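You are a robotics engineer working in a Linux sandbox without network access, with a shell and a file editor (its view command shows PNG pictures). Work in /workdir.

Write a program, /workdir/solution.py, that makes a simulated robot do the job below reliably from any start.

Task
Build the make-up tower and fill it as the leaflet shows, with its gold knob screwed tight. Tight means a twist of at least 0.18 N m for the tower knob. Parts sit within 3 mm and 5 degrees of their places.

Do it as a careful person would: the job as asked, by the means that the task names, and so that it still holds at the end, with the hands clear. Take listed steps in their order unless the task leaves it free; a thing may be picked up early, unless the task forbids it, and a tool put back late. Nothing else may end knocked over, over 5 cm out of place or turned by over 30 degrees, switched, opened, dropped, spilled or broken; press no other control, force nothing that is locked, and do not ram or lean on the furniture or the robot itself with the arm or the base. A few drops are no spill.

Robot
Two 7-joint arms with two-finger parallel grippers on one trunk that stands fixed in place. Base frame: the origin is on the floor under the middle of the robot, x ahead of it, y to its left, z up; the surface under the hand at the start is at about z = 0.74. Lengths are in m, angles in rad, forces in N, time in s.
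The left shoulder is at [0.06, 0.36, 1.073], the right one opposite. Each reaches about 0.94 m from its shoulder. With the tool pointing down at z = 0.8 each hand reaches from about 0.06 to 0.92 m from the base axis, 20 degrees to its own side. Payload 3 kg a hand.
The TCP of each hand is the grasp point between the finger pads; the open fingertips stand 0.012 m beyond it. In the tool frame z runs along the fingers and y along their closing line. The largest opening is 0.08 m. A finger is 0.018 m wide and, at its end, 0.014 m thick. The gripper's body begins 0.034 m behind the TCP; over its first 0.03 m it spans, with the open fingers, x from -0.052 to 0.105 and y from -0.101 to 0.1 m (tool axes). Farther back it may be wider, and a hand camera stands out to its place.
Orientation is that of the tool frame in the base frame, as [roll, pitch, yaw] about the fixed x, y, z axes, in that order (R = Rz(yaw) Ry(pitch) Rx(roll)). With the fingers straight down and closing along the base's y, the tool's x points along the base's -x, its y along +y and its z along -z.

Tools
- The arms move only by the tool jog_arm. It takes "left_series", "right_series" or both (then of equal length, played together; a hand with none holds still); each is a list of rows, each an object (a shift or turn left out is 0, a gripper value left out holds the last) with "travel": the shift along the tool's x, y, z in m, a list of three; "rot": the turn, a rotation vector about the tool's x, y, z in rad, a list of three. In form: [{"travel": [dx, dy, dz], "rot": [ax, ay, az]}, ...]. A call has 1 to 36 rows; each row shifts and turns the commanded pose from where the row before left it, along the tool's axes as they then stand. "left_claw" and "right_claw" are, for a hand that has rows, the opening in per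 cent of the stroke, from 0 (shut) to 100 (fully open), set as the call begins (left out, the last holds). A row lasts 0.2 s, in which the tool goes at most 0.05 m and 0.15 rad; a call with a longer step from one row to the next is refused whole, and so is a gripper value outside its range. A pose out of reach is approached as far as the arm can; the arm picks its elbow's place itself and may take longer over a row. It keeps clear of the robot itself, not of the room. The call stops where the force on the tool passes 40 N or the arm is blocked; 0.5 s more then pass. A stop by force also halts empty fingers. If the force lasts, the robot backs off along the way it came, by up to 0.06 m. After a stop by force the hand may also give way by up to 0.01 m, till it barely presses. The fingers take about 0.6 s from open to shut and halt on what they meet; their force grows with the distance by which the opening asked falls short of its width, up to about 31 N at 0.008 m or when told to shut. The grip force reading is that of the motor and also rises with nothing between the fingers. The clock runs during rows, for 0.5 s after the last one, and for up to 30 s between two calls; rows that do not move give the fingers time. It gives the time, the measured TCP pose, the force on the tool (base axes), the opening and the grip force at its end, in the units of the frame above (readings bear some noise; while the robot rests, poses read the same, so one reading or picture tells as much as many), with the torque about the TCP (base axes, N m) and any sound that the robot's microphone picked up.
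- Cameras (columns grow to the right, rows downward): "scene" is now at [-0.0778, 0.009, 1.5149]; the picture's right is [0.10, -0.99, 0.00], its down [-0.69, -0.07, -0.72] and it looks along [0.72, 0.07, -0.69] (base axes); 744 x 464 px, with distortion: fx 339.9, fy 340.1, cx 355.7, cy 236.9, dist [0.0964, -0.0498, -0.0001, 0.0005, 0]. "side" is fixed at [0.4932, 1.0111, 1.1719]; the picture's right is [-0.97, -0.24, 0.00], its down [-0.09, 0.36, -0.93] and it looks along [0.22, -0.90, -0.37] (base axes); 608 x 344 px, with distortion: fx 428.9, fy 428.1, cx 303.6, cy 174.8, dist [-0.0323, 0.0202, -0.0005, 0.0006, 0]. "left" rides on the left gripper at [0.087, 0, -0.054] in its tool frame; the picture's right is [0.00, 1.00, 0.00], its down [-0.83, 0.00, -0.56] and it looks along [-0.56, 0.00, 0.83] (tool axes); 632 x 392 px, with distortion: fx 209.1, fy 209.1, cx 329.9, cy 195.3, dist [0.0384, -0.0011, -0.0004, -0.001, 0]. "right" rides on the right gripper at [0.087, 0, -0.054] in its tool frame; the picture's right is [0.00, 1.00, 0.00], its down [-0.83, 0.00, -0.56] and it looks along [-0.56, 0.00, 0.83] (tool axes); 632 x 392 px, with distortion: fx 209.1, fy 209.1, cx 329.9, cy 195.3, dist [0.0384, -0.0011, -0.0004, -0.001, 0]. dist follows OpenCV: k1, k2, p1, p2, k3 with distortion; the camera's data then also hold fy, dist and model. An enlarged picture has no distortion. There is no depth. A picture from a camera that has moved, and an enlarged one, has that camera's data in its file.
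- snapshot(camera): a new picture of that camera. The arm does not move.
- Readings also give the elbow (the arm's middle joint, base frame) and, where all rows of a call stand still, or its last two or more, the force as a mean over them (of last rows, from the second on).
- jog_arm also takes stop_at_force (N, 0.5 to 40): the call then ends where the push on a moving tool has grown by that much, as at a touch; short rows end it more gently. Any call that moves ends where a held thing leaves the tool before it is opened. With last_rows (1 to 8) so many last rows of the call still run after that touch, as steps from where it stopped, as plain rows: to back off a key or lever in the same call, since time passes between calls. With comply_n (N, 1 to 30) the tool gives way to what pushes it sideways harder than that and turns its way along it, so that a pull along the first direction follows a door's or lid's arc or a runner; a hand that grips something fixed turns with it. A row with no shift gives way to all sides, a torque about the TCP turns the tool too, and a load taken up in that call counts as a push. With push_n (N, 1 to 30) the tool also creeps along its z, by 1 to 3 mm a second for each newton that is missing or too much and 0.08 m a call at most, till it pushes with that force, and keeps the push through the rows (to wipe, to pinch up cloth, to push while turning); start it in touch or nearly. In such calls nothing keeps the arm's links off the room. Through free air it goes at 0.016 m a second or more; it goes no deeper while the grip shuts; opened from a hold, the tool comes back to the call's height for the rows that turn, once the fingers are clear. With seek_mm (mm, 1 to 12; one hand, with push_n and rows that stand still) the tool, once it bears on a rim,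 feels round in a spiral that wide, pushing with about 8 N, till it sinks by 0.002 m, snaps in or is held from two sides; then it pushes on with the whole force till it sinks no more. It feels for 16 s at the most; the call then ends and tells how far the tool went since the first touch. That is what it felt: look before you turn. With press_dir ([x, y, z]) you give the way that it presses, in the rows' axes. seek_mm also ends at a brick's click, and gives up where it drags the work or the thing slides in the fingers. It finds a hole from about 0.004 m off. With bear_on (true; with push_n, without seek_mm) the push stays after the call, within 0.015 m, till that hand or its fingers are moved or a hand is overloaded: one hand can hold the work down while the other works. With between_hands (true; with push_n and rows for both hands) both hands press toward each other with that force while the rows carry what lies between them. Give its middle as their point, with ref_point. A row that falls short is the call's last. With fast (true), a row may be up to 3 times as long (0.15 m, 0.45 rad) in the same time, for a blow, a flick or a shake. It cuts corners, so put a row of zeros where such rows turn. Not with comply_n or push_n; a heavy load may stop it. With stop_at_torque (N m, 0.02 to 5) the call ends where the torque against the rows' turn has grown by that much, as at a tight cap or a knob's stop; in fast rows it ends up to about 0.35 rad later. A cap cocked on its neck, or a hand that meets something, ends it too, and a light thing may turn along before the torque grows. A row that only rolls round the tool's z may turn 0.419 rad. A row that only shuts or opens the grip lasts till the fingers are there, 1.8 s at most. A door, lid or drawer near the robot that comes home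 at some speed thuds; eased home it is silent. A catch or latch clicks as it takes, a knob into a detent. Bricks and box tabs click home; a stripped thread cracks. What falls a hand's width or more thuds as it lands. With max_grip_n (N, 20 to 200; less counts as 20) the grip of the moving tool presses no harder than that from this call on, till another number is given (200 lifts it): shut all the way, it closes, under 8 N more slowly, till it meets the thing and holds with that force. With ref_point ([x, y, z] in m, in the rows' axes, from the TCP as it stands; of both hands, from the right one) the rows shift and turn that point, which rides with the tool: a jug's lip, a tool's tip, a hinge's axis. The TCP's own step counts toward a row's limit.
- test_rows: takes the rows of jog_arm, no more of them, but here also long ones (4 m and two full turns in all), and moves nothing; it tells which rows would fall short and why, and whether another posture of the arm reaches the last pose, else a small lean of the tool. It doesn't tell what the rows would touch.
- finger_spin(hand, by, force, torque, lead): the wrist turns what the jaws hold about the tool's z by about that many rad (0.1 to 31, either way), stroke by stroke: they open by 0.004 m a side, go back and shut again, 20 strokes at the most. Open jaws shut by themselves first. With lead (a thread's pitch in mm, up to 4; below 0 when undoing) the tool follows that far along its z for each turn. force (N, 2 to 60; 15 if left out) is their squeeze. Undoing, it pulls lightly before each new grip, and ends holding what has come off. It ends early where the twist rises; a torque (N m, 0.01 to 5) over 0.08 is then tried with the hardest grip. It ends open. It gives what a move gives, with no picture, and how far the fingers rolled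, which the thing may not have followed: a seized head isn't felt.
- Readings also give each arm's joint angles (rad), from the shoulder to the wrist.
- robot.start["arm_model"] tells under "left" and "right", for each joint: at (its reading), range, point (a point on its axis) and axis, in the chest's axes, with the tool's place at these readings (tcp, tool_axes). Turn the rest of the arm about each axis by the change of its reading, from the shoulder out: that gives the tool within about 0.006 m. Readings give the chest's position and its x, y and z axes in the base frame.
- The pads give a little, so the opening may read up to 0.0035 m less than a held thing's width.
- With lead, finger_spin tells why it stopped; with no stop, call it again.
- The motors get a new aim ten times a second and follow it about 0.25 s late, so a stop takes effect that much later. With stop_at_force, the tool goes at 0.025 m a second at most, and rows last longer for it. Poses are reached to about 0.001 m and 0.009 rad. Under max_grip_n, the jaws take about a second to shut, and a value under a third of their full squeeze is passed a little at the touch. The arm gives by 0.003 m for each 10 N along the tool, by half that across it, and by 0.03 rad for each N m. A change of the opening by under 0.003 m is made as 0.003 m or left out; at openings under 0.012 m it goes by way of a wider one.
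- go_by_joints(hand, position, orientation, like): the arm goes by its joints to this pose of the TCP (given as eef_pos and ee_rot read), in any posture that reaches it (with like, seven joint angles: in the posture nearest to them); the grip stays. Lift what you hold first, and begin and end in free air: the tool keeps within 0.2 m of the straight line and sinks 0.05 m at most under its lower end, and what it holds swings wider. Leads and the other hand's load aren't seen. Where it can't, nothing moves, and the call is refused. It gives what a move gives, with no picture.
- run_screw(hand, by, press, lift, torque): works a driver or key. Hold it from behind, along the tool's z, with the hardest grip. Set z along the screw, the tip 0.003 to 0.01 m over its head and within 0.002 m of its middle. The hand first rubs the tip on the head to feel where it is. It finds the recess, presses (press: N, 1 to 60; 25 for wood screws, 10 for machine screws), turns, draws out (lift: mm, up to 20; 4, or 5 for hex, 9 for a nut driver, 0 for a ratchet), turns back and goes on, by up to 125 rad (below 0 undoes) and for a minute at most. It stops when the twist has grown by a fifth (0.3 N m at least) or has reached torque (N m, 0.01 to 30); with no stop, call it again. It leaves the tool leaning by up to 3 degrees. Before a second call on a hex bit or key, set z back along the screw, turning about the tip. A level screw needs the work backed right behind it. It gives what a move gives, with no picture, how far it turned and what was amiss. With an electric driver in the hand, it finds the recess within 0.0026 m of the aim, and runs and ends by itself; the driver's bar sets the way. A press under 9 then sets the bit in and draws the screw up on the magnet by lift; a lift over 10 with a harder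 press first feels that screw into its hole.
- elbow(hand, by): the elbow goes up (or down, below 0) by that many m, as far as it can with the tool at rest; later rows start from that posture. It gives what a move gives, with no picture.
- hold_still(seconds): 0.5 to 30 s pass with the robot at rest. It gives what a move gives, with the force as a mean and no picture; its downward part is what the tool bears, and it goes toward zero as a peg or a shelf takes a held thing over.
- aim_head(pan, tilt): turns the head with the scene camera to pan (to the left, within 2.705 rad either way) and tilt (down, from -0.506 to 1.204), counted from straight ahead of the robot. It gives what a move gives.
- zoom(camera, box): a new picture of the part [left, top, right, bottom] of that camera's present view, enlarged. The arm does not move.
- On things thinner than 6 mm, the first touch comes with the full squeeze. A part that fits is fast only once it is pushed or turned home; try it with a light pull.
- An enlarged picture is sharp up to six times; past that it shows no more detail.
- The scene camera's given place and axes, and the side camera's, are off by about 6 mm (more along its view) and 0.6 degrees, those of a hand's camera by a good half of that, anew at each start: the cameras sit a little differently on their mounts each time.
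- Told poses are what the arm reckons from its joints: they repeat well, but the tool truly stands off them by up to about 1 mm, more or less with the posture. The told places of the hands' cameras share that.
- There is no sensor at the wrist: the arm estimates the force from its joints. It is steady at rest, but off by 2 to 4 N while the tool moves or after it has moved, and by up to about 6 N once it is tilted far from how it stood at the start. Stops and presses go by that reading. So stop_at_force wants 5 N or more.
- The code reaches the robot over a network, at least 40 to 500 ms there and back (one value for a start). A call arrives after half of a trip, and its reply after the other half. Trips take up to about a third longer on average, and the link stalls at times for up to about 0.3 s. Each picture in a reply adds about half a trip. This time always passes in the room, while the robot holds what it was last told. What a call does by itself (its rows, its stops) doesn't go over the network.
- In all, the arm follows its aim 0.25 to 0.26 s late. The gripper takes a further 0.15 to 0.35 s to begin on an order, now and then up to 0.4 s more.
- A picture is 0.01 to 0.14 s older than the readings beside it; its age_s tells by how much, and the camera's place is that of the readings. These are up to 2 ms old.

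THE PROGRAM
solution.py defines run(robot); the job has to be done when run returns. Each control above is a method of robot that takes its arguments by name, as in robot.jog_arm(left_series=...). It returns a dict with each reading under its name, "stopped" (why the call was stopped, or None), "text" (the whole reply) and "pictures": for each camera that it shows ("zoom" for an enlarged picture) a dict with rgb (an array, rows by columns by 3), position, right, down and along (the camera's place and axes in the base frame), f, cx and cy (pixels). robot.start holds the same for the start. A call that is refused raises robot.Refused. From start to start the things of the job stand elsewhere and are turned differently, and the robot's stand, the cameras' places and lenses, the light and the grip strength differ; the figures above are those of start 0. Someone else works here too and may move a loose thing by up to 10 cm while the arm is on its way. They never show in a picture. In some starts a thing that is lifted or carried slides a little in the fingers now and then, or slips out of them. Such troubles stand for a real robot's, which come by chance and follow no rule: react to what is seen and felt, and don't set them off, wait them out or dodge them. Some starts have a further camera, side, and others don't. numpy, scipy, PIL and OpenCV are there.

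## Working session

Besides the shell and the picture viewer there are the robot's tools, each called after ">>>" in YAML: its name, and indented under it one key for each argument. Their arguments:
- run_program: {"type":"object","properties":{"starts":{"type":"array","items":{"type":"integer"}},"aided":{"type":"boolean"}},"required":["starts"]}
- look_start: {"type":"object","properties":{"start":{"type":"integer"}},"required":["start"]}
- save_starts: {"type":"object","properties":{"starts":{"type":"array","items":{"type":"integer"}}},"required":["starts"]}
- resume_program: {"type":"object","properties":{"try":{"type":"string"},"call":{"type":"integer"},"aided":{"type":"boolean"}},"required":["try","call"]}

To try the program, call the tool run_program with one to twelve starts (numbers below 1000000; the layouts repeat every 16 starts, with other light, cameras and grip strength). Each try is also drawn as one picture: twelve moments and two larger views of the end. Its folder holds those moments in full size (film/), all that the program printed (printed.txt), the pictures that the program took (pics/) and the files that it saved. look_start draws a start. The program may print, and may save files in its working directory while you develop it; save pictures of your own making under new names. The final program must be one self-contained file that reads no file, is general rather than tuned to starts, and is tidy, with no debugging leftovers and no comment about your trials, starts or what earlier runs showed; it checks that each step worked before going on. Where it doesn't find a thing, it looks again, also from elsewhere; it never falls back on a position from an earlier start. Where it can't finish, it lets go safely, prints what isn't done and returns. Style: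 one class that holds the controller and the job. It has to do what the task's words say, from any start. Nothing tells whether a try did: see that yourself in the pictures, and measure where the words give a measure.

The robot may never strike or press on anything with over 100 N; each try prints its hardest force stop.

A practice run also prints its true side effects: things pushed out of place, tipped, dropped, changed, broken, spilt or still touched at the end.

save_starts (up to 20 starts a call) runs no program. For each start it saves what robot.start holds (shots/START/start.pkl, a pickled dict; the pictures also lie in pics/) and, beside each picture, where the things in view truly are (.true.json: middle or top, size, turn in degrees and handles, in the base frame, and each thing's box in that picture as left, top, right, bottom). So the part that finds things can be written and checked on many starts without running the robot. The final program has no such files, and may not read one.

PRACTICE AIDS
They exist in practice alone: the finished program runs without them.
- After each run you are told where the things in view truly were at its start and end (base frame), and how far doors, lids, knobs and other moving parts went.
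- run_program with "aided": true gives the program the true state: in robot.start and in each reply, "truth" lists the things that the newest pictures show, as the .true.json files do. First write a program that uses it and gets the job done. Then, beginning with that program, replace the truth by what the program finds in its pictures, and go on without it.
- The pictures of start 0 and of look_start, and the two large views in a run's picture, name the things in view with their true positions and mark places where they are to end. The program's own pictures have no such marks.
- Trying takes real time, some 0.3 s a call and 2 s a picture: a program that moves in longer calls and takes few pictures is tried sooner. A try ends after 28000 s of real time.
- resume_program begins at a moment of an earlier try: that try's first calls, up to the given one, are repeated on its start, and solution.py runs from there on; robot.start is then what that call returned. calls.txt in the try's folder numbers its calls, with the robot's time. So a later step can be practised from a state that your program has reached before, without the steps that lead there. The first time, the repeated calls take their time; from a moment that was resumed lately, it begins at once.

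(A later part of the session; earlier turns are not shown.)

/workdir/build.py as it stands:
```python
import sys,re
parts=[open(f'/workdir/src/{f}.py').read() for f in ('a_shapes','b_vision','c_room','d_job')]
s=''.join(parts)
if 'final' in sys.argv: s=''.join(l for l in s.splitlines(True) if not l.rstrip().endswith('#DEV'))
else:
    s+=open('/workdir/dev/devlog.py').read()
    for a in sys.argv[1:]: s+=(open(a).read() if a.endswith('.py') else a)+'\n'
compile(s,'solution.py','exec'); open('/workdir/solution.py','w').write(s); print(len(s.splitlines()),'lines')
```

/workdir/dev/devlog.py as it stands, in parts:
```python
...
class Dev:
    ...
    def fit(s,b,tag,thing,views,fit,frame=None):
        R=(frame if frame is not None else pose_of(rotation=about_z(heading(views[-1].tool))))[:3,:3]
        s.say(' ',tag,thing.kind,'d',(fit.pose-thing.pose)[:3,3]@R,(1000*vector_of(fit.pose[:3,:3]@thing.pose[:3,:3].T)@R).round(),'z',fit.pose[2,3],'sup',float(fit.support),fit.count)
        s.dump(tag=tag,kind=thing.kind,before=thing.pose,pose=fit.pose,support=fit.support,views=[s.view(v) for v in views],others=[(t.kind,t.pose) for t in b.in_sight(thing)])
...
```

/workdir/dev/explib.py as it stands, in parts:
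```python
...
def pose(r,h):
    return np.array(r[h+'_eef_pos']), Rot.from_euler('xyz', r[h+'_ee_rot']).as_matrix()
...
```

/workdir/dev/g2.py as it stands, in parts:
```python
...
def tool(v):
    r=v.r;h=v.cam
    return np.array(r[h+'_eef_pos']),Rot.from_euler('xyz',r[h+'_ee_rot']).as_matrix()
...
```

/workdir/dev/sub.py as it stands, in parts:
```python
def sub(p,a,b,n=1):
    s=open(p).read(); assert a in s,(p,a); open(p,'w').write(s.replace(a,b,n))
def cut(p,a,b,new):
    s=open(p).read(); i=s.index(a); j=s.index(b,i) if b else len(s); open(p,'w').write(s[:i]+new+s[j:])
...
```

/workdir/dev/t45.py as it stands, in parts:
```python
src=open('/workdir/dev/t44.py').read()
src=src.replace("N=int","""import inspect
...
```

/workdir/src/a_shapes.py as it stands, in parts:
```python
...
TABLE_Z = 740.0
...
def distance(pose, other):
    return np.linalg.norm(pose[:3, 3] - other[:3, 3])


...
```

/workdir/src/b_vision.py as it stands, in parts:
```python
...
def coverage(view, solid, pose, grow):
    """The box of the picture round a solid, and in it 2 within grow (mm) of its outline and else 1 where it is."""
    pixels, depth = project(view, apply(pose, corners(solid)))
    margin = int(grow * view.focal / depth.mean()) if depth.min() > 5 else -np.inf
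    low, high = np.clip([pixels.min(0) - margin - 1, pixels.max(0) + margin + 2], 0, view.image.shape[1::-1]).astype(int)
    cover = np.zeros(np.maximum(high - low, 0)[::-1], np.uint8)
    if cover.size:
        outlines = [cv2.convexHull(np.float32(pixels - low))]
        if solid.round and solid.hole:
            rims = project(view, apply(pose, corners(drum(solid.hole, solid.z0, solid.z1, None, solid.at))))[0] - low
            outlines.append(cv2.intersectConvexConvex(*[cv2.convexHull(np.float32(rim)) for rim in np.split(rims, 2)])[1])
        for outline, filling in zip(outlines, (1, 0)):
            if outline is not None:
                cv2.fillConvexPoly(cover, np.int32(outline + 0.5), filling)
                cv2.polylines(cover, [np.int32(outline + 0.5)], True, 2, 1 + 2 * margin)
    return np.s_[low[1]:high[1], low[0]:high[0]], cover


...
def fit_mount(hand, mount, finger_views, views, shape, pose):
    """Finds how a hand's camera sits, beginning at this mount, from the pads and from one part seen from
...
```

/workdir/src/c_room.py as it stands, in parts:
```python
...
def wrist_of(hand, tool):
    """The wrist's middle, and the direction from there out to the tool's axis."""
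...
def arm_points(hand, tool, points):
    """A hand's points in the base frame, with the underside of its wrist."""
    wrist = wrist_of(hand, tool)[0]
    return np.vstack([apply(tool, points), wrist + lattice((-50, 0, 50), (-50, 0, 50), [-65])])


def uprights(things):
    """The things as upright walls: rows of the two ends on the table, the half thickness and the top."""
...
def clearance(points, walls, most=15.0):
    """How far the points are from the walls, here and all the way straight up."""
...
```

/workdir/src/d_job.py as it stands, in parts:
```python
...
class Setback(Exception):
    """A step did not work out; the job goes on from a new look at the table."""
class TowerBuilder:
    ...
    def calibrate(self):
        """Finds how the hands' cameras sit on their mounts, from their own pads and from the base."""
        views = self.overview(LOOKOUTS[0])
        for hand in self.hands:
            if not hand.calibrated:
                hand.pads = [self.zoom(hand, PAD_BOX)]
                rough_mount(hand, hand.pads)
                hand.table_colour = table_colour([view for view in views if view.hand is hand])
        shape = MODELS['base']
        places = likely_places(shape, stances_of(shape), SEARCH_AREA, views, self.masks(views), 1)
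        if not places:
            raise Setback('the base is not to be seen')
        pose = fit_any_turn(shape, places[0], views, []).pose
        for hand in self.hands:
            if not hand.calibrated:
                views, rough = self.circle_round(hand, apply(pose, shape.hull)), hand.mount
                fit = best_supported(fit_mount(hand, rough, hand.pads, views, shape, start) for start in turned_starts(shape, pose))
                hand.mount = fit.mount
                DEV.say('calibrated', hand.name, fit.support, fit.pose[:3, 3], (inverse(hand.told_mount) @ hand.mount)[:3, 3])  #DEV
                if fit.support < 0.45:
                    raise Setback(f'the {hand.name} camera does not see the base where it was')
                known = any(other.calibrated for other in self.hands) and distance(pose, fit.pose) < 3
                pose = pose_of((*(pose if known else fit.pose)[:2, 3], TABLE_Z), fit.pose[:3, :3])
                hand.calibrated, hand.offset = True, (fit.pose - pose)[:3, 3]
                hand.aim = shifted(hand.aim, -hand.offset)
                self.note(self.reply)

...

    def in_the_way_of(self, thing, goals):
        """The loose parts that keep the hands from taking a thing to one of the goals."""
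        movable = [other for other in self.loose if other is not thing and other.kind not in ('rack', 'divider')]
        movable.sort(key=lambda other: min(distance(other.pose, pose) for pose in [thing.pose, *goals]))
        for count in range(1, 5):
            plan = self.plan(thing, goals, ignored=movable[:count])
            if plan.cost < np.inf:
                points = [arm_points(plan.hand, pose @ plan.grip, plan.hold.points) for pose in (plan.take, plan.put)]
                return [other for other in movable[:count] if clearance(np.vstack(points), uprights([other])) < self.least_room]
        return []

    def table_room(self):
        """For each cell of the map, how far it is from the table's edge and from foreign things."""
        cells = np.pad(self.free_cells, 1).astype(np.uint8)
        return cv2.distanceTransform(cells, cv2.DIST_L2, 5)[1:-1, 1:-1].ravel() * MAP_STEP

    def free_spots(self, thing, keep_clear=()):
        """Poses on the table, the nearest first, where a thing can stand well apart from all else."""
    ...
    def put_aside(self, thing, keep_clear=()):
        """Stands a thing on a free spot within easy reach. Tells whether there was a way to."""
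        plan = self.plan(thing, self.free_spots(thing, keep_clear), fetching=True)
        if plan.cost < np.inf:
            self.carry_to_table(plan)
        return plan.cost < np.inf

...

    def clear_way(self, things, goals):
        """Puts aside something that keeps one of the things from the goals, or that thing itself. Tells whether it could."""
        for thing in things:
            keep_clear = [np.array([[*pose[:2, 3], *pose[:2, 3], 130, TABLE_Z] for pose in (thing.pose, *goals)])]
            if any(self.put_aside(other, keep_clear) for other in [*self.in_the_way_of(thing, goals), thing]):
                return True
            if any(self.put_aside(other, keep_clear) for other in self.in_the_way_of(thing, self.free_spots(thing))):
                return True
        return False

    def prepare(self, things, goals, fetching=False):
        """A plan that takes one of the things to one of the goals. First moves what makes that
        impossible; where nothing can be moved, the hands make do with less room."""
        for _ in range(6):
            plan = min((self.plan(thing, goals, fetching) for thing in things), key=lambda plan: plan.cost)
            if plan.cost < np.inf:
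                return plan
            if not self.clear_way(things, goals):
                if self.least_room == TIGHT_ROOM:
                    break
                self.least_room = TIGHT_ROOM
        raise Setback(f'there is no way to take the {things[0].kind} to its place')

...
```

```bash
cd /workdir && cat src/a_shapes.py; cat dev/sub.py; cat dev/dg.py
```

```text
"""Builds the make-up tower of the leaflet and fills it.

Every part has a model made of drums and slabs. The hand cameras find the parts by matching the
models' colours and then fit their edges; the same models tell where a hand has room. Lengths are
in mm throughout and are turned into metres only at the robot's controls.
"""
from itertools import product
from types import SimpleNamespace

import cv2
import numpy as np
from scipy.spatial import ConvexHull, cKDTree
from scipy.spatial.transform import Rotation

QUARTER = np.pi / 2
TURN = 2 * np.pi
UP = np.array([0.0, 0.0, 1.0])
TABLE_Z = 740.0


class Record(SimpleNamespace):
    """A bundle of named values that equals only itself."""
    __eq__, __ne__, __hash__ = object.__eq__, object.__ne__, object.__hash__


# ------------------------------------------------------------------ poses (4 x 4 matrices)

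def pose_of(position=(0, 0, 0), rotation=None):
    pose = np.eye(4)
    pose[:3, 3] = position
    if rotation is not None:
        pose[:3, :3] = rotation
    return pose


def rotation_of(vector):
    return cv2.Rodrigues(np.asarray(vector, float))[0]


def vector_of(rotation):
    return Rotation.from_matrix(rotation).as_rotvec()


def about_z(angle):
    return rotation_of([0, 0, angle])


def shifted(pose, by):
    return pose_of(pose[:3, 3] + by, pose[:3, :3])


def inverse(pose):
    return np.linalg.inv(pose)


def apply(pose, points):
    return points @ pose[:3, :3].T + pose[:3, 3]


def distance(pose, other):
    return np.linalg.norm(pose[:3, 3] - other[:3, 3])


def angle_between(pose, other):
    return np.linalg.norm(vector_of(pose[:3, :3].T @ other[:3, :3]))


def heading(pose):
    """The turn of a pose about the vertical, read from its y axis."""
    return np.arctan2(-pose[0, 1], pose[1, 1])


def lean(pose):
    """How far a part's own z axis is from the vertical."""
    return np.arccos(np.clip(pose[2, 2], -1, 1))


def wrap(angle, period=TURN):
    return (angle + period / 2) % period - period / 2


def polar(radius, angle):
    return np.stack([radius * np.cos(angle), radius * np.sin(angle)], -1)


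def cell_centres(low, high, step):
    count = max(1, int(round((high - low) / step)))
    return low + (high - low) * (np.arange(count) + 0.5) / count


def lattice(*axes):
    return np.stack(np.meshgrid(*axes, indexing='ij'), -1).reshape(-1, len(axes))


# ------------------------------------------------------------------ models of the parts

# Each paint's range in brightness, redness and yellowness, as logarithms relative to the table.
PAINTS = {
    'table': ((-0.60, 0.30), (-0.03, 0.03), (-0.03, 0.03)),
    'white': ((-0.60, 0.80), (0.11, 0.22), (-0.12, -0.03)),
    'copper': ((-0.65, 0.35), (0.25, 0.52), (0.05, 0.27)),
    'mint': ((-0.80, 0.10), (-0.16, -0.05), (-0.03, 0.04)),
    'brown': ((-1.00, -0.20), (0.30, 0.70), (0.06, 0.32)),
    'black': ((-2.50, -0.85), (0.00, 0.25), (-0.20, 0.10)),
    'gold': ((-0.90, 0.40), (0.15, 0.45), (0.30, 1.20)),
    'pink': ((-0.70, 0.45), (0.25, 0.68), (-0.20, -0.08)),
    'wood': ((-0.80, 0.30), (0.22, 0.38), (0.10, 0.30)),
}
PAINT_INDEX = {name: i for i, name in enumerate(PAINTS)}
IN_SHADE = {'copper': 'brown', 'gold': 'brown', 'wood': 'brown'}


def drum(radius, z0, z1, paint, at=(0, 0), hole=0.0, taper=None, outline=False):
    """An upright cylinder, tube or cone; with outline its two contour lines count as edges."""
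    return Record(round=True, radius=radius, top_radius=radius if taper is None else taper, z0=z0, z1=z1,
                  at=np.array(at, float), hole=hole, paint=paint, outline=outline)


def slab(xs, ys, zs, paint, turn=0.0):
    low, high = np.array([xs, ys, zs], float).T
    return Record(round=False, low=low, high=high, axes=about_z(turn), paint=paint, outline=False)


def circle(radius, z, at=(0, 0), sign=0):
    """Edge samples as rows of point, tangent and sign (1: brighter inside, -1: darker inside)."""
    count = int(np.clip(radius * 1.5, 28, 72))
    angles = cell_centres(0, TURN, TURN / count)
    one = np.ones((count, 1))
    return np.hstack([polar(radius, angles) + at, z * one, polar(1, angles + QUARTER), 0 * one, sign * one])


def line(start, end, turn=0.0, sign=0, count=5):
    start, end = about_z(turn) @ start, about_z(turn) @ end
    points = start + (end - start) * np.linspace(0.15, 0.85, count)[:, None]
    tangent = (end - start) / np.linalg.norm(end - start)
    return np.hstack([points, np.tile([*tangent, sign], (count, 1))])


def rectangle(x0, x1, half, z, turn=0.0, sign=0, counts=(5, 5)):
    corners = [(x0, -half, z), (x1, -half, z), (x1, half, z), (x0, half, z)]
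    return np.vstack([line(corners[i], corners[(i + 1) % 4], turn, sign, counts[i % 2]) for i in range(4)])


def peg_edges(z0, z1):
    uprights = [line((7.75, 7.75, z0), (7.75, 7.75, z1), k * QUARTER) for k in range(4)]
    return [rectangle(-8, 8, 8, z0), rectangle(-8, 8, 8, z1), *uprights]


def rounded_corner(side, y):
    a = np.linspace(0.2, 1.37, 5)
    return np.c_[side * (23.2 + 11.8 * np.cos(a)), 0 * a + y, 33.6 + 11.8 * np.sin(a),
                 -side * np.sin(a), 0 * a, np.cos(a), 0 * a]


def surface(solid, step):
    """Samples of a solid's outside as rows of point, normal and area."""
    faces = []
    if solid.round:
        around = cell_centres(0, TURN, min(step / solid.radius, TURN / 12))
        angle, z = lattice(around, cell_centres(solid.z0, solid.z1, step)).T
        slope = (solid.top_radius - solid.radius) / (solid.z1 - solid.z0)
        radius, slant = solid.radius + slope * (z - solid.z0), np.hypot(1, slope)
        area = TURN * radius * slant * (solid.z1 - solid.z0) / len(z)
        faces.append(np.c_[polar(radius, angle) + solid.at, z, polar(1 / slant, angle), 0 * z - slope / slant, area])
        for outer, level, facing in ((solid.top_radius, solid.z1, 1), (solid.radius, solid.z0, -1)):
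            radii = cell_centres(solid.hole, outer, step)
            for radius in radii:
                angle = cell_centres(0, TURN, min(step / radius, TURN / 6))
                area = TURN * radius * (outer - solid.hole) / len(radii) / len(angle)
                faces.append(np.c_[polar(radius, angle) + solid.at, np.tile([level, 0, 0, facing, area], (len(angle), 1))])
        return np.vstack(faces)
    size = solid.high - solid.low
    for axis in range(3):
        for level, facing in ((solid.low[axis], -1), (solid.high[axis], 1)):
            points = lattice(*[[level] if k == axis else cell_centres(solid.low[k], solid.high[k], step) for k in range(3)])
            rest = [*(facing * solid.axes[:, axis]), size.prod() / size[axis] / len(points)]
            faces.append(np.c_[points @ solid.axes.T, np.tile(rest, (len(points), 1))])
    return np.vstack(faces)


def corners(solid):
    """Points whose convex hull is the solid."""
    if not solid.round:
        return lattice(*zip(solid.low, solid.high)) @ solid.axes.T
    angles = cell_centres(0, TURN, TURN / 24)
    return np.vstack([np.c_[polar(radius, angles) + solid.at, np.full(24, z)]
                      for radius, z in ((solid.radius, solid.z0), (solid.top_radius, solid.z1))])


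def blocked(solids, points, eye, skin=0.15):
    """Which of the points the solids hide from the eye; all are in the solids' own frame."""
    rays = eye - points
    rays[np.abs(rays) < 1e-9] = 1e-9
    hidden = np.zeros(len(points), bool)
    for solid in solids:
        if solid.round:
            ends = (np.array([[solid.z0 + skin], [solid.z1 - skin]]) - points[:, 2]) / rays[:, 2]
            first, last = np.maximum(ends.min(0), 0), np.minimum(ends.max(0), 1)
            slope = (solid.top_radius - solid.radius) / (solid.z1 - solid.z0)
            wall, widening = solid.radius - skin + slope * (points[:, 2] - solid.z0), slope * rays[:, 2]
            offset = points[:, :2] - solid.at
            a, b, c = (rays[:, :2] ** 2).sum(1), (offset * rays[:, :2]).sum(1), (offset ** 2).sum(1)
            nearest = np.clip((wall * widening - b) / (a - widening ** 2 + 1e-12), first, last)
            along = np.array([first, last, nearest])
            squared = (a * along + 2 * b) * along + c
            hit = (last > first) & (squared < (wall + widening * along) ** 2).any(0)
            hidden |= hit & (squared.max(0) > (solid.hole + skin) ** 2) if solid.hole else hit
        else:
            bounds = np.array([[solid.low + skin], [solid.high - skin]])
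            ends = (bounds - points @ solid.axes) / (rays @ solid.axes + 1e-12)
            hidden |= np.maximum(ends.min(0).max(1), 0) < np.minimum(ends.max(0).min(1), 1)
    return hidden


def model(solids, edges, period=0.0, step=5.0, shoulders=()):
    """A part's model. period is the turn after which it looks the same again (0: any turn);
    shoulders are a plate's rounded corners as x, z and radius."""
    skin = np.vstack([np.c_[rows, np.full(len(rows), PAINT_INDEX[solid.paint])]
                      for solid in solids for rows in [surface(solid, step)]])
    hull = np.vstack([corners(solid) for solid in solids])
    return Record(solids=solids, edges=np.vstack(edges), skin=skin, hull=hull, period=period, shoulders=shoulders,
                  paints=sorted({PAINT_INDEX[solid.paint] for solid in solids}),
                  radius=np.linalg.norm(hull[:, :2], axis=1).max(), height=hull[:, 2].max(),
                  centre=UP * np.average(skin[:, 2], weights=skin[:, 6]), mean_area=ConvexHull(hull).area / 4)


AXES = [k * QUARTER for k in range(4)]
RINGS = [polar(66.0, angle + QUARTER / 2) for angle in AXES]
CUPS = [polar(34.6, angle) for angle in AXES]
SLOT_WALLS = np.array([(-5.7, -1.5), (1.5, 5.7)])
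RACK_PLACES = [np.array([0, y, 8]) for y in (-52.5, -17.5, 17.5, 52.5)]
# How a divider can stand in a slot: upright, or tipped to either side.
SLOT_STANCES = [np.eye(4)] + [pose_of(6 * UP, rotation_of([angle, 0, 0])) @ pose_of(-5.5 * UP) for angle in (-0.21, 0.21)]

MODELS = {
    'base': model(
        [drum(109.8, 0, 12, 'white'), drum(109.8, 11, 26, 'copper', hole=104), slab((-8, 8), (-8, 8), (12, 32.3), 'white'),
         *[drum(24.7, 12, 18.3, 'white', at, hole=22) for at in RINGS],
         *[slab((27.3, 104), wall, (12, 21), 'white', turn) for turn in AXES for wall in SLOT_WALLS]],
        [circle(109.8, 26), circle(103.6, 12, sign=1), rectangle(-8, 8, 8, 32.3, sign=1),
         *[circle(radius, z, at, sign) for at in RINGS for radius, z, sign in ((24.7, 18.9, 1), (21.75, 17.8, -1))],
         *[rectangle(27.3, 105, 5.6, 22.2, turn, 1, (12, 2)) for turn in AXES],
         *[rectangle(30.3, 101.7, 2.4, 21, turn, -1, (12, 1)) for turn in AXES]],
        QUARTER, 18),
    'pot': model(
        [drum(21, 0, 28, 'mint', outline=True), drum(21.5, 28, 38.5, 'copper', outline=True),
         drum(21.5, 38.5, 40, 'copper', taper=20)],
        [circle(21, 1.5), circle(21.5, 28), circle(21.5, 38.5), circle(20, 40)], step=7),
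    'divider': model(
        [slab((-35, 35), (-1.95, 1.95), (0, 35), 'pink'), slab((-23.2, 23.2), (-1.95, 1.95), (35, 45.4), 'pink')],
        [rows for y in (-1.95, 1.95) for rows in (
            line((-30, y, 45.4), (30, y, 45.4), count=12), line((-40, y, 0), (40, y, 0), count=12),
            line((-35, y, -4), (-35, y, 39), count=9), line((35, y, -4), (35, y, 39), count=9),
            rounded_corner(-1, y), rounded_corner(1, y))] + [line((x, -1.5, 0), (x, 1.5, 0)) for x in (-35, 35)],
        np.pi, 8, [(-23.2, 33.6, 11.8), (23.2, 33.6, 11.8)]),
    'rack': model(
        [slab((-45, 45), (-70, 70), (0, 8), 'wood'),
         *[slab((-39.5, 39.5), y + wall, (8, 17.5), 'wood') for _, y, _ in RACK_PLACES for wall in SLOT_WALLS]],
        [rectangle(-44.9, 44.9, 69.9, 7.9, counts=(12, 18))], np.pi, 14),
    'column': model(
        [drum(16, 0, 70, 'copper', outline=True), slab((-7.9, 7.9), (-7.9, 7.9), (70, 86.5), 'white')],
        [circle(16, 0.3), circle(16, 70), *peg_edges(70, 86.5)], QUARTER, 7),
    'large tier': model(
        [drum(87.9, 0, 6, 'white'), drum(87.7, 5, 15.3, 'copper', hole=83.4), drum(16, 6, 62, 'copper', outline=True),
         slab((-7.9, 7.9), (-7.9, 7.9), (62, 89.5), 'white'), drum(4, 89.5, 102.5, 'white', outline=True),
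         *[drum(16.7, 6, 15.2, 'white', at, hole=14.7) for at in RINGS]],
        [circle(87.7, 15.3), circle(83.4, 6, sign=1), circle(87.9, 0.2), circle(16, 6), circle(16, 62), *peg_edges(62, 89.5),
         *[circle(radius, z, at, sign) for at in RINGS for radius, z, sign in ((16.7, 15.2, 1), (14, 14.2, -1))]],
        QUARTER, 14),
    'bottle': model(
        [drum(13.5, 0, 11, 'brown', outline=True), drum(13.5, 11, 28, 'white', outline=True), drum(13.5, 28, 32, 'brown'),
         drum(13.5, 32, 38, 'brown', taper=8), drum(8, 38, 52, 'white', outline=True), drum(8, 52, 54, 'white', taper=6)],
        [circle(13.5, 1), circle(13.5, 11), circle(13.5, 28), circle(13.5, 32), circle(8, 38), circle(8, 52), circle(6, 54)]),
    'small tier': model(
        [drum(49, 0, 5, 'white'), drum(15, 5, 30, 'copper', outline=True),
         *[drum(13, 5, 15.6, 'copper', at, hole=10.5) for at in CUPS]],
        [circle(49, 5, sign=1), circle(15, 5), circle(15, 30), rectangle(-8.35, 8.35, 8.35, 30, sign=-1),
         *[circle(radius, z, at) for at in CUPS for radius, z in ((13, 15.6), (13, 5), (10.5, 5), (10.5, 14.9))]],
        QUARTER, 8),
    'knob': model(
        [drum(14.7, 0, 17.5, 'gold', outline=True), drum(14.7, 17.5, 22, 'gold', taper=11)],
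        [circle(14.7, 1.4), circle(11, 22)]),
    'lipstick': model(
        [drum(9.8, 0, 25, 'black', outline=True), drum(10, 25, 28.7, 'gold'), drum(10, 28.7, 66, 'black', outline=True),
         drum(10, 66, 68, 'black', taper=8)],
        [circle(9.8, 0.5), circle(10, 25), circle(10, 28.7), circle(10, 66), circle(8, 68)]),
}


def placed(solid, pose):
    """A solid after a shift and a turn about the vertical."""
    if solid.round:
        *at, z = apply(pose, np.r_[solid.at, 0])
        return drum(solid.radius, solid.z0 + z, solid.z1 + z, solid.paint, at, solid.hole, solid.top_radius, solid.outline)
    turn = heading(pose) + heading(solid.axes)
    by = pose[:3, 3] @ about_z(turn)
    return slab(*zip(solid.low + by, solid.high + by), solid.paint, turn)


def assembly(parts, period):
    """One model of several upright parts, each given as its model and its pose."""
    solids = [placed(solid, pose) for shape, pose in parts for solid in shape.solids]
    edges = [np.c_[apply(pose, shape.edges[:, :3]), shape.edges[:, 3:6] @ pose[:3, :3].T, shape.edges[:, 6]] for shape, pose in parts]
    return model(solids, edges, period, 14)


def loaded_rack(places):
    """The model of the rack with dividers in these of its places."""
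    dividers = [(MODELS['divider'], pose_of(place)) for place in places]
    return assembly([(MODELS['rack'], np.eye(4)), *dividers], TURN if len(places) % len(RACK_PLACES) else np.pi)


def hand_solids(gap):
    """What of a hand its own camera sees, in the tool frame."""
    half = gap / 2
    fingers = [slab((-width, width), sorted((side * (half + inner), side * (half + outer))), zs, 'black')
               for side in (-1, 1) for width, inner, outer, zs in ((9.5, -0.3, 15, (-9, 10.5)), (11.5, 1, 28, (-40, -5)))]
    return [*fingers, slab((-34, 34), (-104, 104), (-100, -33), 'white')]
def sub(p,a,b,n=1):
    s=open(p).read(); assert a in s,(p,a); open(p,'w').write(s.replace(a,b,n))
def cut(p,a,b,new):
    s=open(p).read(); i=s.index(a); j=s.index(b,i) if b else len(s); open(p,'w').write(s[:i]+new+s[j:])
A,B,C,D=[f'/workdir/src/{f}.py' for f in ('a_shapes','b_vision','c_room','d_job')]
import sys,glob,re
W=int(sys.argv[2]) if len(sys.argv)>2 else 0
for d in sorted(glob.glob(f'/workdir/runs/{sys.argv[1]}*')):
    L=open(d+'/log.txt').read().splitlines(); out=[]; last=None
    for i,l in enumerate(L):
        c=l[1:].split()[0] if l.startswith('[') else ''
        if ' PICK ' in l:
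            m=re.search(r'PICK (\w+)( tier)? (\w).*leans (\S+) (\S+) tools (\S+) (\S+)',l); a,b,t,u=map(float,m.groups()[3:])
            out.append(f' {m[1][:3]}{m[3].upper()}'+'DRAG'*('DRAG' in l)+(f'{{{a:.1f}>{b:.1f},{t:.1f}>{u:.1f}}}' if a>.1 else f'~{t:.1f}' if t>.05 else ''))
        elif ' PRESS ' in l:
            z=float(re.search(r'PRESS [a-z ]+\[([^\]]*)\]',l)[1].split()[2]); out.append(f'({z:.1f})' if abs(z)>1.2 else '.')
        elif 'NOTE unwound' in l: out.append(f' <UNWOUND@{c}>')
        elif 'SLID' in l: out.append(f'<SLID@{c}>')
        elif 'SETBACK' in l:
            s=l[l.index('SETBACK')+8:][:50]
            out.append(f'\n  !{c} {s}' if s!=last else f' !{c}'); last=s
        elif 'NOTE fallen' in l: m=re.search(r'fallen ([a-z ]+) \[.*-> \[(.*?)\] axis \[(.*?)\] col (\S+) sup (\S+)',l); out.append(f' [F{c} {m[1][:3]} '+','.join(f'{float(x):.0f}' for x in m[2].split())+f' z{float(m[3].split()[2]):.1f} {m[4]}/{m[5]}]')
        elif 'NOTE DROP' in l: out.append(' DROP@'+','.join(f'{float(x):.0f}' for x in re.search(r'DROP [a-z ]+\[(.*?)\]',l)[1].split()))
        elif 'NOTE twists' in l: out.append(' tw'+re.sub(' +',' ',re.search(r'twists (\[.*?\])',l)[1]))
        elif 'NOTE inspect' in l: out.append(' min '+min(l.split()[4:],key=lambda s:int(s[3:])))
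        elif '] spin' in l: out.append(' sp'+re.search(r'rolled: (\d+)',l)[1])
    print(d.split('/')[-1][4:],''.join(out))
```

```bash
cd /workdir && cp -r src bak/src_031 && cat > /tmp/e.py <<'EOF'
import sys; sys.path.insert(0,'/workdir/dev')
from sub import *
sub(B,"            if outline is not None:\n","            if outline is not None and np.isfinite(outline).all():\n")
sub(D,"""                hand.mount = fit.mount
""","""                fit = fit_mount(hand, fit.mount, hand.pads, views, shape, fit.pose)
""")
sub(D,"if fit.support < 0.45:\n                    raise Setback(f'the {hand.name} camera","if fit.support < 0.6:\n                    raise Setback(f'the {hand.name} camera")
cut(D,"    def in_the_way_of(","    def table_room(","")
cut(D,"    def clear_way(","    def prepare(",'''    def clear_lanes(self, thing, goals, keep_clear):
        """Puts aside a part that keeps the hands from taking a thing to one of the goals. Tells whether it could."""
        movable = [other for other in self.loose if other is not thing and other.kind not in ('rack', 'divider')]
        movable.sort(key=lambda other: min(distance(other.pose, pose) for pose in [thing.pose, *goals]))
        for count in range(1, 5):
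            plan = self.plan(thing, goals, ignored=movable[:count])
            if plan.cost < np.inf:
                tools = [pose @ plan.grip for pose in (plan.take, plan.put)]
                points = np.vstack([arm_points(plan.hand, tool, plan.hold.points) for tool in tools])
                lanes = [[*tool[:2, 3], *wrist_of(plan.hand, tool)[0][:2], 110, TABLE_Z] for tool in tools]
                return any(self.put_aside(other, [*keep_clear, *lanes]) for other in movable[:count]
                           if clearance(points, uprights([other])) < self.least_room)
        return False

    def clear_way(self, thing, goals):
        """Puts aside something that keeps a thing from the goals, or that thing itself. Tells whether it could."""
        keep_clear = [[*pose[:2, 3], *pose[:2, 3], 130, TABLE_Z] for pose in (thing.pose, *goals)]
        return (self.clear_lanes(thing, goals, keep_clear) or self.put_aside(thing, keep_clear)
                or self.clear_lanes(thing, self.free_spots(thing), keep_clear))

''')
sub(D,"            if not self.clear_way(things, goals):\n","            if not any(self.clear_way(thing, goals) for thing in things):\n")
EOF
python /tmp/e.py && grep -n "in_the_way_of\|clear_way\|clear_lanes" -r src dev/devlog.py && cat dev/devlog.py | head -120
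```

```text
src/d_job.py:764:    def clear_lanes(self, thing, goals, keep_clear):
src/d_job.py:778:    def clear_way(self, thing, goals):
src/d_job.py:781:        return (self.clear_lanes(thing, goals, keep_clear) or self.put_aside(thing, keep_clear)
src/d_job.py:782:                or self.clear_lanes(thing, self.free_spots(thing), keep_clear))
src/d_job.py:791:            if not any(self.clear_way(thing, goals) for thing in things):


import pickle, time, atexit
class Dev:
    def __init__(s): s.log=[]; s.t=0; s.n=0; s.calls=0; s.stop=True; s.lines=[]; s.tries=[]
    def begin(s,robot):
        np.set_printoptions(suppress=True,linewidth=200,precision=2)
        s.f=open('log.txt','w'); s.pk=open('fits.pkl','wb'); s.t0=time.time()
        for name in ('jog_arm','zoom','hold_still','finger_spin','test_rows','elbow','go_by_joints'):
            def wrapped(fn=getattr(robot,name),**kw):
                s.calls+=1; r=fn(**kw); s.t=r.get('time',s.t) or s.t
                if 'zoom' in r.get('pictures',{}): r['pictures']['zoom']['call']=s.calls
                return r
            setattr(robot,name,wrapped)
    def say(s,*a):
        print(f'[{s.calls} {s.t:.0f}'+(f' real {time.time()-s.t0:.0f}]' if a[0]=='PICK' else ']'),*[f'{x:.2f}' if isinstance(x,float) else x for x in a],file=s.f); s.f.flush()
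    def dump(s,**d): pickle.dump(dict(d,call=s.calls),s.pk); s.pk.flush()
    def view(s,v): return dict(hand=v.hand.name,tool=v.tool,gap=v.gap,mount=v.hand.mount,focal=v.focal,centre=v.centre,call=v.call,colour=v.hand.table_colour)
    def jog(s,b,hand,goal,n,opt):
        e=inverse(goal)@hand.tool
        s.say('  jog',hand.name[0],n,goal[:3,3].round(),'err',(hand.tool-goal)[:3,3],(1000*vector_of(e[:3,:3])).round(),'F',np.array(b.reply[hand.name+'_force']),'gap',hand.gap,{k[-4:]:round(v,1) for k,v in opt.items()},b.reply['stopped'] or '')
        if 'blocked' in b.reply['text'] or 'out of reach' in b.reply['text']: s.say('NOTE',b.reply['text'].replace(chr(10),' | '))
    def elbow(s,b,hand,tag): s.say('  elbow',tag,hand.name[0],hand.elbow.round(),np.array(b.reply[hand.name+'_joint angles']),(hand.tool-hand.aim)[:3,3],b.reply['stopped'] or '')
    def fit(s,b,tag,thing,views,fit,frame=None):
        R=(frame if frame is not None else pose_of(rotation=about_z(heading(views[-1].tool))))[:3,:3]
        s.say(' ',tag,thing.kind,'d',(fit.pose-thing.pose)[:3,3]@R,(1000*vector_of(fit.pose[:3,:3]@thing.pose[:3,:3].T)@R).round(),'z',fit.pose[2,3],'sup',float(fit.support),fit.count)
        s.dump(tag=tag,kind=thing.kind,before=thing.pose,pose=fit.pose,support=fit.support,views=[s.view(v) for v in views],others=[(t.kind,t.pose) for t in b.in_sight(thing)])
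    def around(s,thing,score):
        if score<0.15: s.say('  around',thing.kind,thing.pose[:2,3].round(),float(score))
    def adopt(s,kind,fits,likely,last):
        if likely:
            b=max(likely,key=lambda f:f.colour+f.support); s.lines.append(f'{kind[:3]}{b.colour*100:.0f}/{b.support*100:.0f}'); fits=[f for f in fits if f is not b]
        if fits and (last or not likely):
            b=max(fits,key=lambda f:f.colour+f.support); s.lines.append(f'({"" if likely else kind[:3]}{b.colour*100:.0f}/{b.support*100:.0f})')
    def survey(s,b,views):
        s.say('survey',' '.join(s.lines),'missing',{k:b.missing(k) for k in COUNTS if b.missing(k)}); s.lines=[]
        s.dump(tag='survey',views=[s.view(v) for v in views],loose=[(t.kind,t.pose) for t in b.loose],tower=[(t.kind,t.pose) for t in b.tower])
    def fallen(s,b,thing,views,fit):
        kind,spot=thing.kind,centre_of(thing)
        s.say('NOTE fallen',kind,spot.round(),'->',fit.pose[:3,3].round(1),'axis',fit.pose[:3,2],'col',float(fit.colour),'sup',float(fit.support),fit.count)
        s.say('   tries',' | '.join(s.tries)); s.tries=[]
        s.dump(tag='fallen',kind=kind,spot=spot,guess=thing.pose,pose=fit.pose,views=[s.view(v) for v in views],others=[(t.kind,t.pose) for t in b.in_sight()])
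    def map(s,b,table,foreign): s.dump(tag='map',table=table,foreign=foreign)
    def plan(s,b,p):
        s.say('PICK',p.thing.kind,p.hand.name,p.take[:3,3].round(),'->',p.put[:3,3].round(),'h','DRAG' if p.hold is PINCH else p.hold.height,p.hold.flat,'leans',float(lean(p.take)),float(lean(p.put)),'tools',float(lean(p.take@p.grip@np.diag([1,-1,-1,1]))),float(lean(p.put@p.grip@np.diag([1,-1,-1,1]))),'cost',float(p.cost),'tilt',float(np.arccos(np.clip(-p.grip[2,2],-1,1))),'yaws',float(heading(p.take@p.grip)),float(heading(p.put@p.grip)))
    def press(s,b,hand,goal):
        now=hand.tool@hand.grip; R=about_z(heading(hand.tool))
        s.say(' PRESS',hand.part.kind,(now-goal)[:3,3]@R,(1000*vector_of(now[:3,:3]@goal[:3,:3].T)@R).round(),'F',np.array(b.reply[hand.name+'_force'])@R)
    def setback(s,b,e):
        s.say('SETBACK',e); s.dump(tag='state',loose=[(t.kind,t.pose) for t in b.loose],tower=[(t.kind,t.pose) for t in b.tower],foreign=b.foreign,free=b.free_cells,hands=[(h.tool,h.part and h.part.kind,h.grip) for h in b.hands]); s.n+=1
        if s.n>DEV_SETBACKS: globals()['MOST_SETBACKS_IN_A_ROW']=0
DEV=Dev(); DEV_SETBACKS=15
_make_view=make_view
def make_view(picture,hand):
    v=_make_view(picture,hand); v.call=picture.get('call'); return v
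```

```bash
cd /workdir && python dev/dg.py 031; python dev/dg.py 030; cat dev/t43.py | head -60
```

```text
start11  botR. basR~0.4. colR~0.4 DROP@900,-231,806
  !98 the column has slipped out of the fingers [F153 col 684,296,787 z-0.5 -0.25/0.30] [F167 col 753,-256,721 z1.0 -0.31/0.22] [F179 col 670,-205,731 z1.0 -0.31/0.26] [F191 col 743,-348,706 z1.0 -0.12/0.33]
  !191 no column is to be seen [F244 col 699,273,787 z-0.4 -0.34/0.29] [F257 col 824,-349,749 z0.9 -0.42/0.37] [F269 col 762,-251,721 z1.0 -0.28/0.28] [F281 col 735,-338,699 z1.0 -0.06/0.27] !281 [F333 col 658,256,772 z-0.4 -0.03/0.32] [F347 col 664,-201,730 z0.7 -0.33/0.24] [F359 col 856,-402,718 z1.0 -0.23/0.18] [F374 col 693,358,767 z0.0 -0.07/0.29] !374 [F426 col 671,320,774 z-0.2 -0.17/0.30] [F439 col 673,-207,709 z1.0 -0.06/0.29] [F451 col 812,-354,747 z0.9 -0.46/0.23] [F465 col 674,360,757 z0.1 -0.10/0.29] !465
start20  basL. colR~0.6 DROP@905,-250,805
  !79 the column has slipped out of the fingers [F149 col 904,-208,756 z0.0 0.67/0.80]
  !149 there is no way to take the column to its place !156 !160 !164
start22 
  !23 the left camera does not see the base where it was !46 !69 !92 !115
start27  botR. basR~0.4. colR~0.4 DROP@893,-184,806
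  !99 the column has slipped out of the fingers [F151 col 897,-176,756 z0.0 0.60/0.89] botR. lipR. lipR. lipR. lipR. lipR.
  !279 there is no way to take the column to its place lipR. colRDRAG{1.6>1.6,0.9>0.9} [F336 col 834,-170,756 z0.0 0.62/0.91] colR{1.6>1.9,0.4>0.1}(-10.9) [F369 col 798,-231,756 z0.0 0.73/0.87] colR{1.6>0.0,0.5>1.1}. [F405 col 777,-176,740 z1.0 0.63/0.89] colR.
start4  basL
  !55 the base has slipped out of the fingers [F79 bas 759,67,740 z1.0 0.73/0.92] basL. colR~0.6 DROP@914,-293,804
  !112 the column has slipped out of the fingers [F166 col 916,-284,756 z0.0 0.67/0.87]
  !166 there is no way to take the column to its place !173 !177
start6  potL~0.2. lipL. basL. colR~0.6 DROP@928,-290,806
  !123 the column has slipped out of the fingers [F179 col 963,-312,756 z0.0 0.70/0.92]
  !179 there is no way to take the column to its place !186 !190 !194
start59  botR. basR~0.4. potL. potL. potL. potL~0.2
  !175 the pot has slipped out of the fingers [F232 pot 710,68,752 z1.0 0.74/0.82] divL. divL. divL. divL. colR~0.4
  !361 the column has slipped out of the fingers [F416 col 918,-193,755 z0.0 0.64/0.86]
  !416 there is no way to take the column to its place !423 !427 !431 !435 !439 !443 !447 !451
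start60  potL. lipL. basL~0.4. potL. potL
  !141 the pot is not where it was [F164 pot 586,501,740 z1.0 0.72/0.91] potL. potL. potL~0.2. divL. divL. divL. divL. colR. larL. botR(-1.6) botR(-1.4) botR~0.2. botR~0.2. lipR. smaR~0.4. lipR. knoR(8.0) sp17 sp15 sp4 tw[-5.21 -4.73] tw[ 0.63 -0.12] lipR. lipR. lipR. lipL. tw[0.23 0.04] min pot-16
start61  potR. basL~0.2
  !76 the base is not where it was [F102 bas 762,86,740 z1.0 0.75/0.91] basL. potL. potL. potR. potL. divL. divL. divL. divL. colR. larL. botR(-1.4) botR. botR. botR~0.2. smaR. knoR~0.6. knoR(9.6) sp18 sp15 sp4 tw[-3.72 -4.01] tw[ 0.01 -0.39] lipR. lipR. lipR. lipR. tw[-0.81 -0.46] min pot-10
start62  basL. potR. potL
  !100 the pot is not where it was [F127 pot 729,229,740 z1.0 0.74/0.79] potL. potR. potL. divL. divL. divL. divL~0.2. colR. larL~0.6. botR(-1.3) botR. botR. botR~0.2. smaR~0.4. knoR~0.2. knoR(7.7) sp19 sp15 sp3 tw[-3.2 -2.67] tw[0.2 0.23] lipR. lipR. lipR. lipL~0.2. tw[-0.24 0.16] min pot-24
start63  colR. basL~0.2. potL. potL. potL. potL~0.4. divL. divL. divL. divL. colR. larL. botR. botR. botR. botR~0.6. smaR~0.4. lipR. knoR(8.6) sp18 sp15 sp5 tw[-4.14 -3.87] tw[1.48 1. ] lipR. lipR. lipR. lipR~0.2. tw[-0.34 -0.02] min pot-9
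start64  potL. lipR. basL
  !96 the base is not where it was [F122 bas 851,91,740 z1.0 0.79/0.93] basL~0.4. potL. potL. potL. potL~0.4. divL. divL. divL. divL(1.3) colR. larL~0.2. botR(-1.6) botR(-1.3) botR. botR. smaR~0.8. knoR(8.6) sp18 sp15 sp4 tw[-4.76 -4.45] tw[ 0.03 -0.05] lipR. lipR. lipR~0.2. lipR~0.6. tw[-0.16 -0.32] min pot-7
start65  potL. basR
  !76 the base has slipped out of the fingers [F101 bas 769,-70,740 z1.0 0.69/0.92] basR
  !108 the base is not where it was [F131 bas 814,-97,740 z1.0 0.66/0.90] basR~0.2
  !140 the base has slipped out of the fingers [F163 bas 814,-97,740 z1.0 0.68/0.91] basR~0.2. potL. potL. potL. potL. divL
  !297 the divider has slipped out of the fingers [F352 div 658,-78,753 z1.0 0.53/0.84] divL. divL. divL. colR. larL. botR. botR(-1.9) botR. botR. smaR
  !593 the small tier has slipped out of the fingers [F618 sma 689,-430,740 z1.0 0.70/0.84] smaR. knoR(8.2) sp17 sp15 sp4 tw[-2.94 -2.75] tw[0.13 0.19] lipR. lipR. lipR. lipR~0.4. tw[-0.73 0.67] min pot-19
start66  potL. basL. potL
  !95 the pot is not where it was [F119 pot 734,295,741 z1.0 0.72/0.86] potL. potL. potR. potL. divL. divL. divL. divL. colR. larL~0.2. botR. botR. botR. botR. smaR~0.6. knoR(8.2) sp18 sp15 sp4 tw[-4.58 -4.57] tw[0.58 0.13] lipR. lipR. lipR~0.2. lipR~0.2. tw[-0.06 0.39] min pot-11
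start67  potL. botR. basR. potR(4.0). potL. potL. potL. divL. divL. divL. divL. colR. larL~0.2. botR(-1.5) botR. botR. botR. smaR. knoR(8.5) sp19 sp15 sp3 tw[-4.22 -3.65] tw[-1.2 -0.72] lipR. lipR. lipR. lipR. tw[0.61 0.77] min pot-10
start68  basL. potL
  !72 the left hand was stopped on its way down: stopped [F96 pot 645,214,740 z1.0 0.73/0.90] potL. potL. potL. potL. divL. divL. divL. divL. colR~0.6(18.1)(18.4)(18.7) larL. botR(-1.3) botR(-1.7) botR. botR. smaR. lipR. lipR. knoR(8.5) sp17 sp15 sp4 tw[-6.06 -5.71] tw[0.46 0.44] lipR. lipR. lipR. lipR~0.4. tw[0.81 0.32] min pot-7
start69  basR. potL. potL. potL~0.4. potL~0.4. divL. divL(9.7). divL. divL. colR. larL. botR(-1.6) botR. botR. botR~0.2. smaR~0.2. knoR(8.3) sp18 sp15 sp4 tw[-4.56 -4.3 ] tw[ 0.09 -0.03] lipR. lipR. lipR. lipR~0.6. tw[-1.18 -1.49] min pot-9
start70  potL~0.2. lipL. basL. potL. potL. potL. potL. divL. divL. divL. divL. colR~0.6
  !335 the column has slipped out of the fingers [F391 col 815,-76,756 z0.0 0.68/0.87] smaR~0.6. colR{1.6>1.6,0.1>0.1}. [F447 col 817,-394,756 z0.0 0.63/0.88] colR{1.6>0.0,0.5>1.1}. [F479 col 713,-452,740 z1.0 0.62/0.88] colR. larL. botR. botR<SLID@567>. botR. botR. smaL
  !628 the left hand was stopped on its way down: stopped [F653 sma 633,223,740 z1.0 0.70/0.90] smaL. knoR(7.8) sp18 sp15 sp4 tw[-6.11 -5.93] tw[0.69 0.46] lipR. lipL. lipR. lipR~0.2. tw[-0.55 -0.91] min pot-12
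exec(open('/workdir/dev/t10.py').read().split("if __name__")[0])
r,b=state('030_start59'); th=b.loose_of('column')[0]; print(th.pose.round(2)); print([(t.kind,t.pose[:2,3].round().tolist()) for t in b.loose])
def desc(p): 
    if p.cost==np.inf: return 'inf'
    T=p.take@p.grip; return '%.1f %s %s tool %s z %s spare %.0f open %.0f'%(p.cost,p.hand.name,'DRAG' if p.hold is PINCH else p.hold.height,T[:3,3].round(),T[:3,2].round(2),spare_reach(p.hand,T),opening_needed(p.thing.model,p.grip))
t=time.time(); spots=b.free_spots(th); print(desc(b.plan(th,spots)),time.time()-t); t=time.time()
print([(o.kind,o.pose[:2,3].round()) for o in b.in_the_way_of(th,spots)],time.time()-t)
# reach map with an empty table
b.loose=[th]; b.tower=[]
for kind,r_ in (('column',16),('lipstick',10),('bottle',13.5),('pot',21.5),('knob',14.7),('divider',2)):
    out=[]
    for yaw in (0,45,90,135,180):
        row=[]
        for drag in (0,1):
            far=0
            for d in range(780,960,10):
                m=MODELS[kind]; R=about_z(np.radians(yaw)+0.2)@rotation_of([0,QUARTER,0])@about_z(QUARTER); c=np.r_[[60,-360]+polar(d,0.2),TABLE_Z+r_]
                t=make_thing(kind,pose_of(c-R@m.centre,R)); b.loose=[t]
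                if drag:
                    ok=any(awkwardness(h,t.pose@o.grip,PINCH.points,b.foreign)<np.inf for o in dragging_options(t) for h in b.hands[1:])
                else:
                    ok=any(awkwardness(h,t.pose@g,hold.points,b.foreign)<np.inf for hold in FALLEN_HOLDS[kind] for _,g in fallen_grips(t,hold) for h in b.hands[1:])
                if not ok: break
                far=d
            row.append(far)
        out.append('%d:%d/%d'%(yaw,*row))
    print(kind,*out,flush=True)
```

```bash
cd /workdir && python build.py final && awk 'length>130{print FILENAME": "FNR": "length}' solution.py | wc -l && awk 'length>120' solution.py | wc -l; python -m pyflakes solution.py 2>&1 | head; python - <<'EOF'
import ast,re,collections
s=open('/workdir/solution.py').read(); t=ast.parse(s)
names=[]
for n in ast.walk(t):
    if isinstance(n,(ast.FunctionDef,ast.ClassDef)): names.append(n.name)
for n in t.body:
    if isinstance(n,ast.Assign):
        for x in ast.walk(n.targets[0]):
            if isinstance(x,ast.Name): names.append(x.id)
print([n for n in names if len(re.findall(r'\b'+n+r'\b',s))<2])
attrs=collections.Counter(re.findall(r'\.(\w+)',s))
print([k for k in set(re.findall(r'(\w+)=',s)) if attrs[k]==0])
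print(len([n for n in ast.walk(t) if isinstance(n,ast.FunctionDef) and not ast.get_docstring(n)]), [n.name for n in ast.walk(t) if isinstance(n,ast.FunctionDef) and not ast.get_docstring(n)])
EOF
grep -n "DEV\|print(" solution.py
```

```text
2176 lines
25
70
python3.13: No module named pyflakes
['__init__']
['but', 'return_inverse', 'torque', 'like', 'indexing', 'step', 'tilt', 'layers', 'frame', 'ignored', 'row_shift', 'rotation', 'key', 'initial', 'position', 'tall', 'keepdims', 'fetching', 'weights', 'spot', 'borderMode', 'turn', 'stroke', 'box', 'white', 'more', 'dtype', 'taper', 'stop_at_force', 'reaches', 'others', 'reverse', 'sign', 'border', 'axis', 'seconds', 'keep_clear', 'doubt', 'turns', 'camera', 'most', 'force', 'lead', 'counts', 'guide', 'max_grip_n', 'orientation', 'by', 'margin', 'default']
65 ['pose_of', 'rotation_of', 'vector_of', 'about_z', 'shifted', 'inverse', 'apply', 'distance', 'angle_between', 'wrap', 'polar', 'cell_centres', 'lattice', 'slab', 'line', 'rectangle', 'peg_edges', 'rounded_corner', 'camera_of', 'inside', 'own_hand', 'body_of', 'twisted', 'best_supported', 'fit_any_turn', 'colour_score', 'is_convincing', 'opened', 'spare_reach', 'rows_needed', 'box_points', 'walls_near', 'make_thing', 'has_fallen', 'centre_of', 'stands_in', 'station_of', 'run', 'cone', 'merit', 'fit_from', 'scores_at', 'best_shift', 'refined', '__init__', 'note', 'check_hold', 'set_opening', 'go_to_station', 'make_way_for', 'zoom', 'look_at', 'things', 'walls', 'distances_from_shoulders', 'hand_near', 'map_out', 'has_room', 'put_on_table', 'carry_to_table', 'loose_of', 'open_places', 'work', 'report', 'build']
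2145:            print(f'Setback: {setback}.')
2163:        print('Not done: ' + ', '.join(faults) + '.' if faults else 'The tower is built and filled, and its knob is tight.')
```

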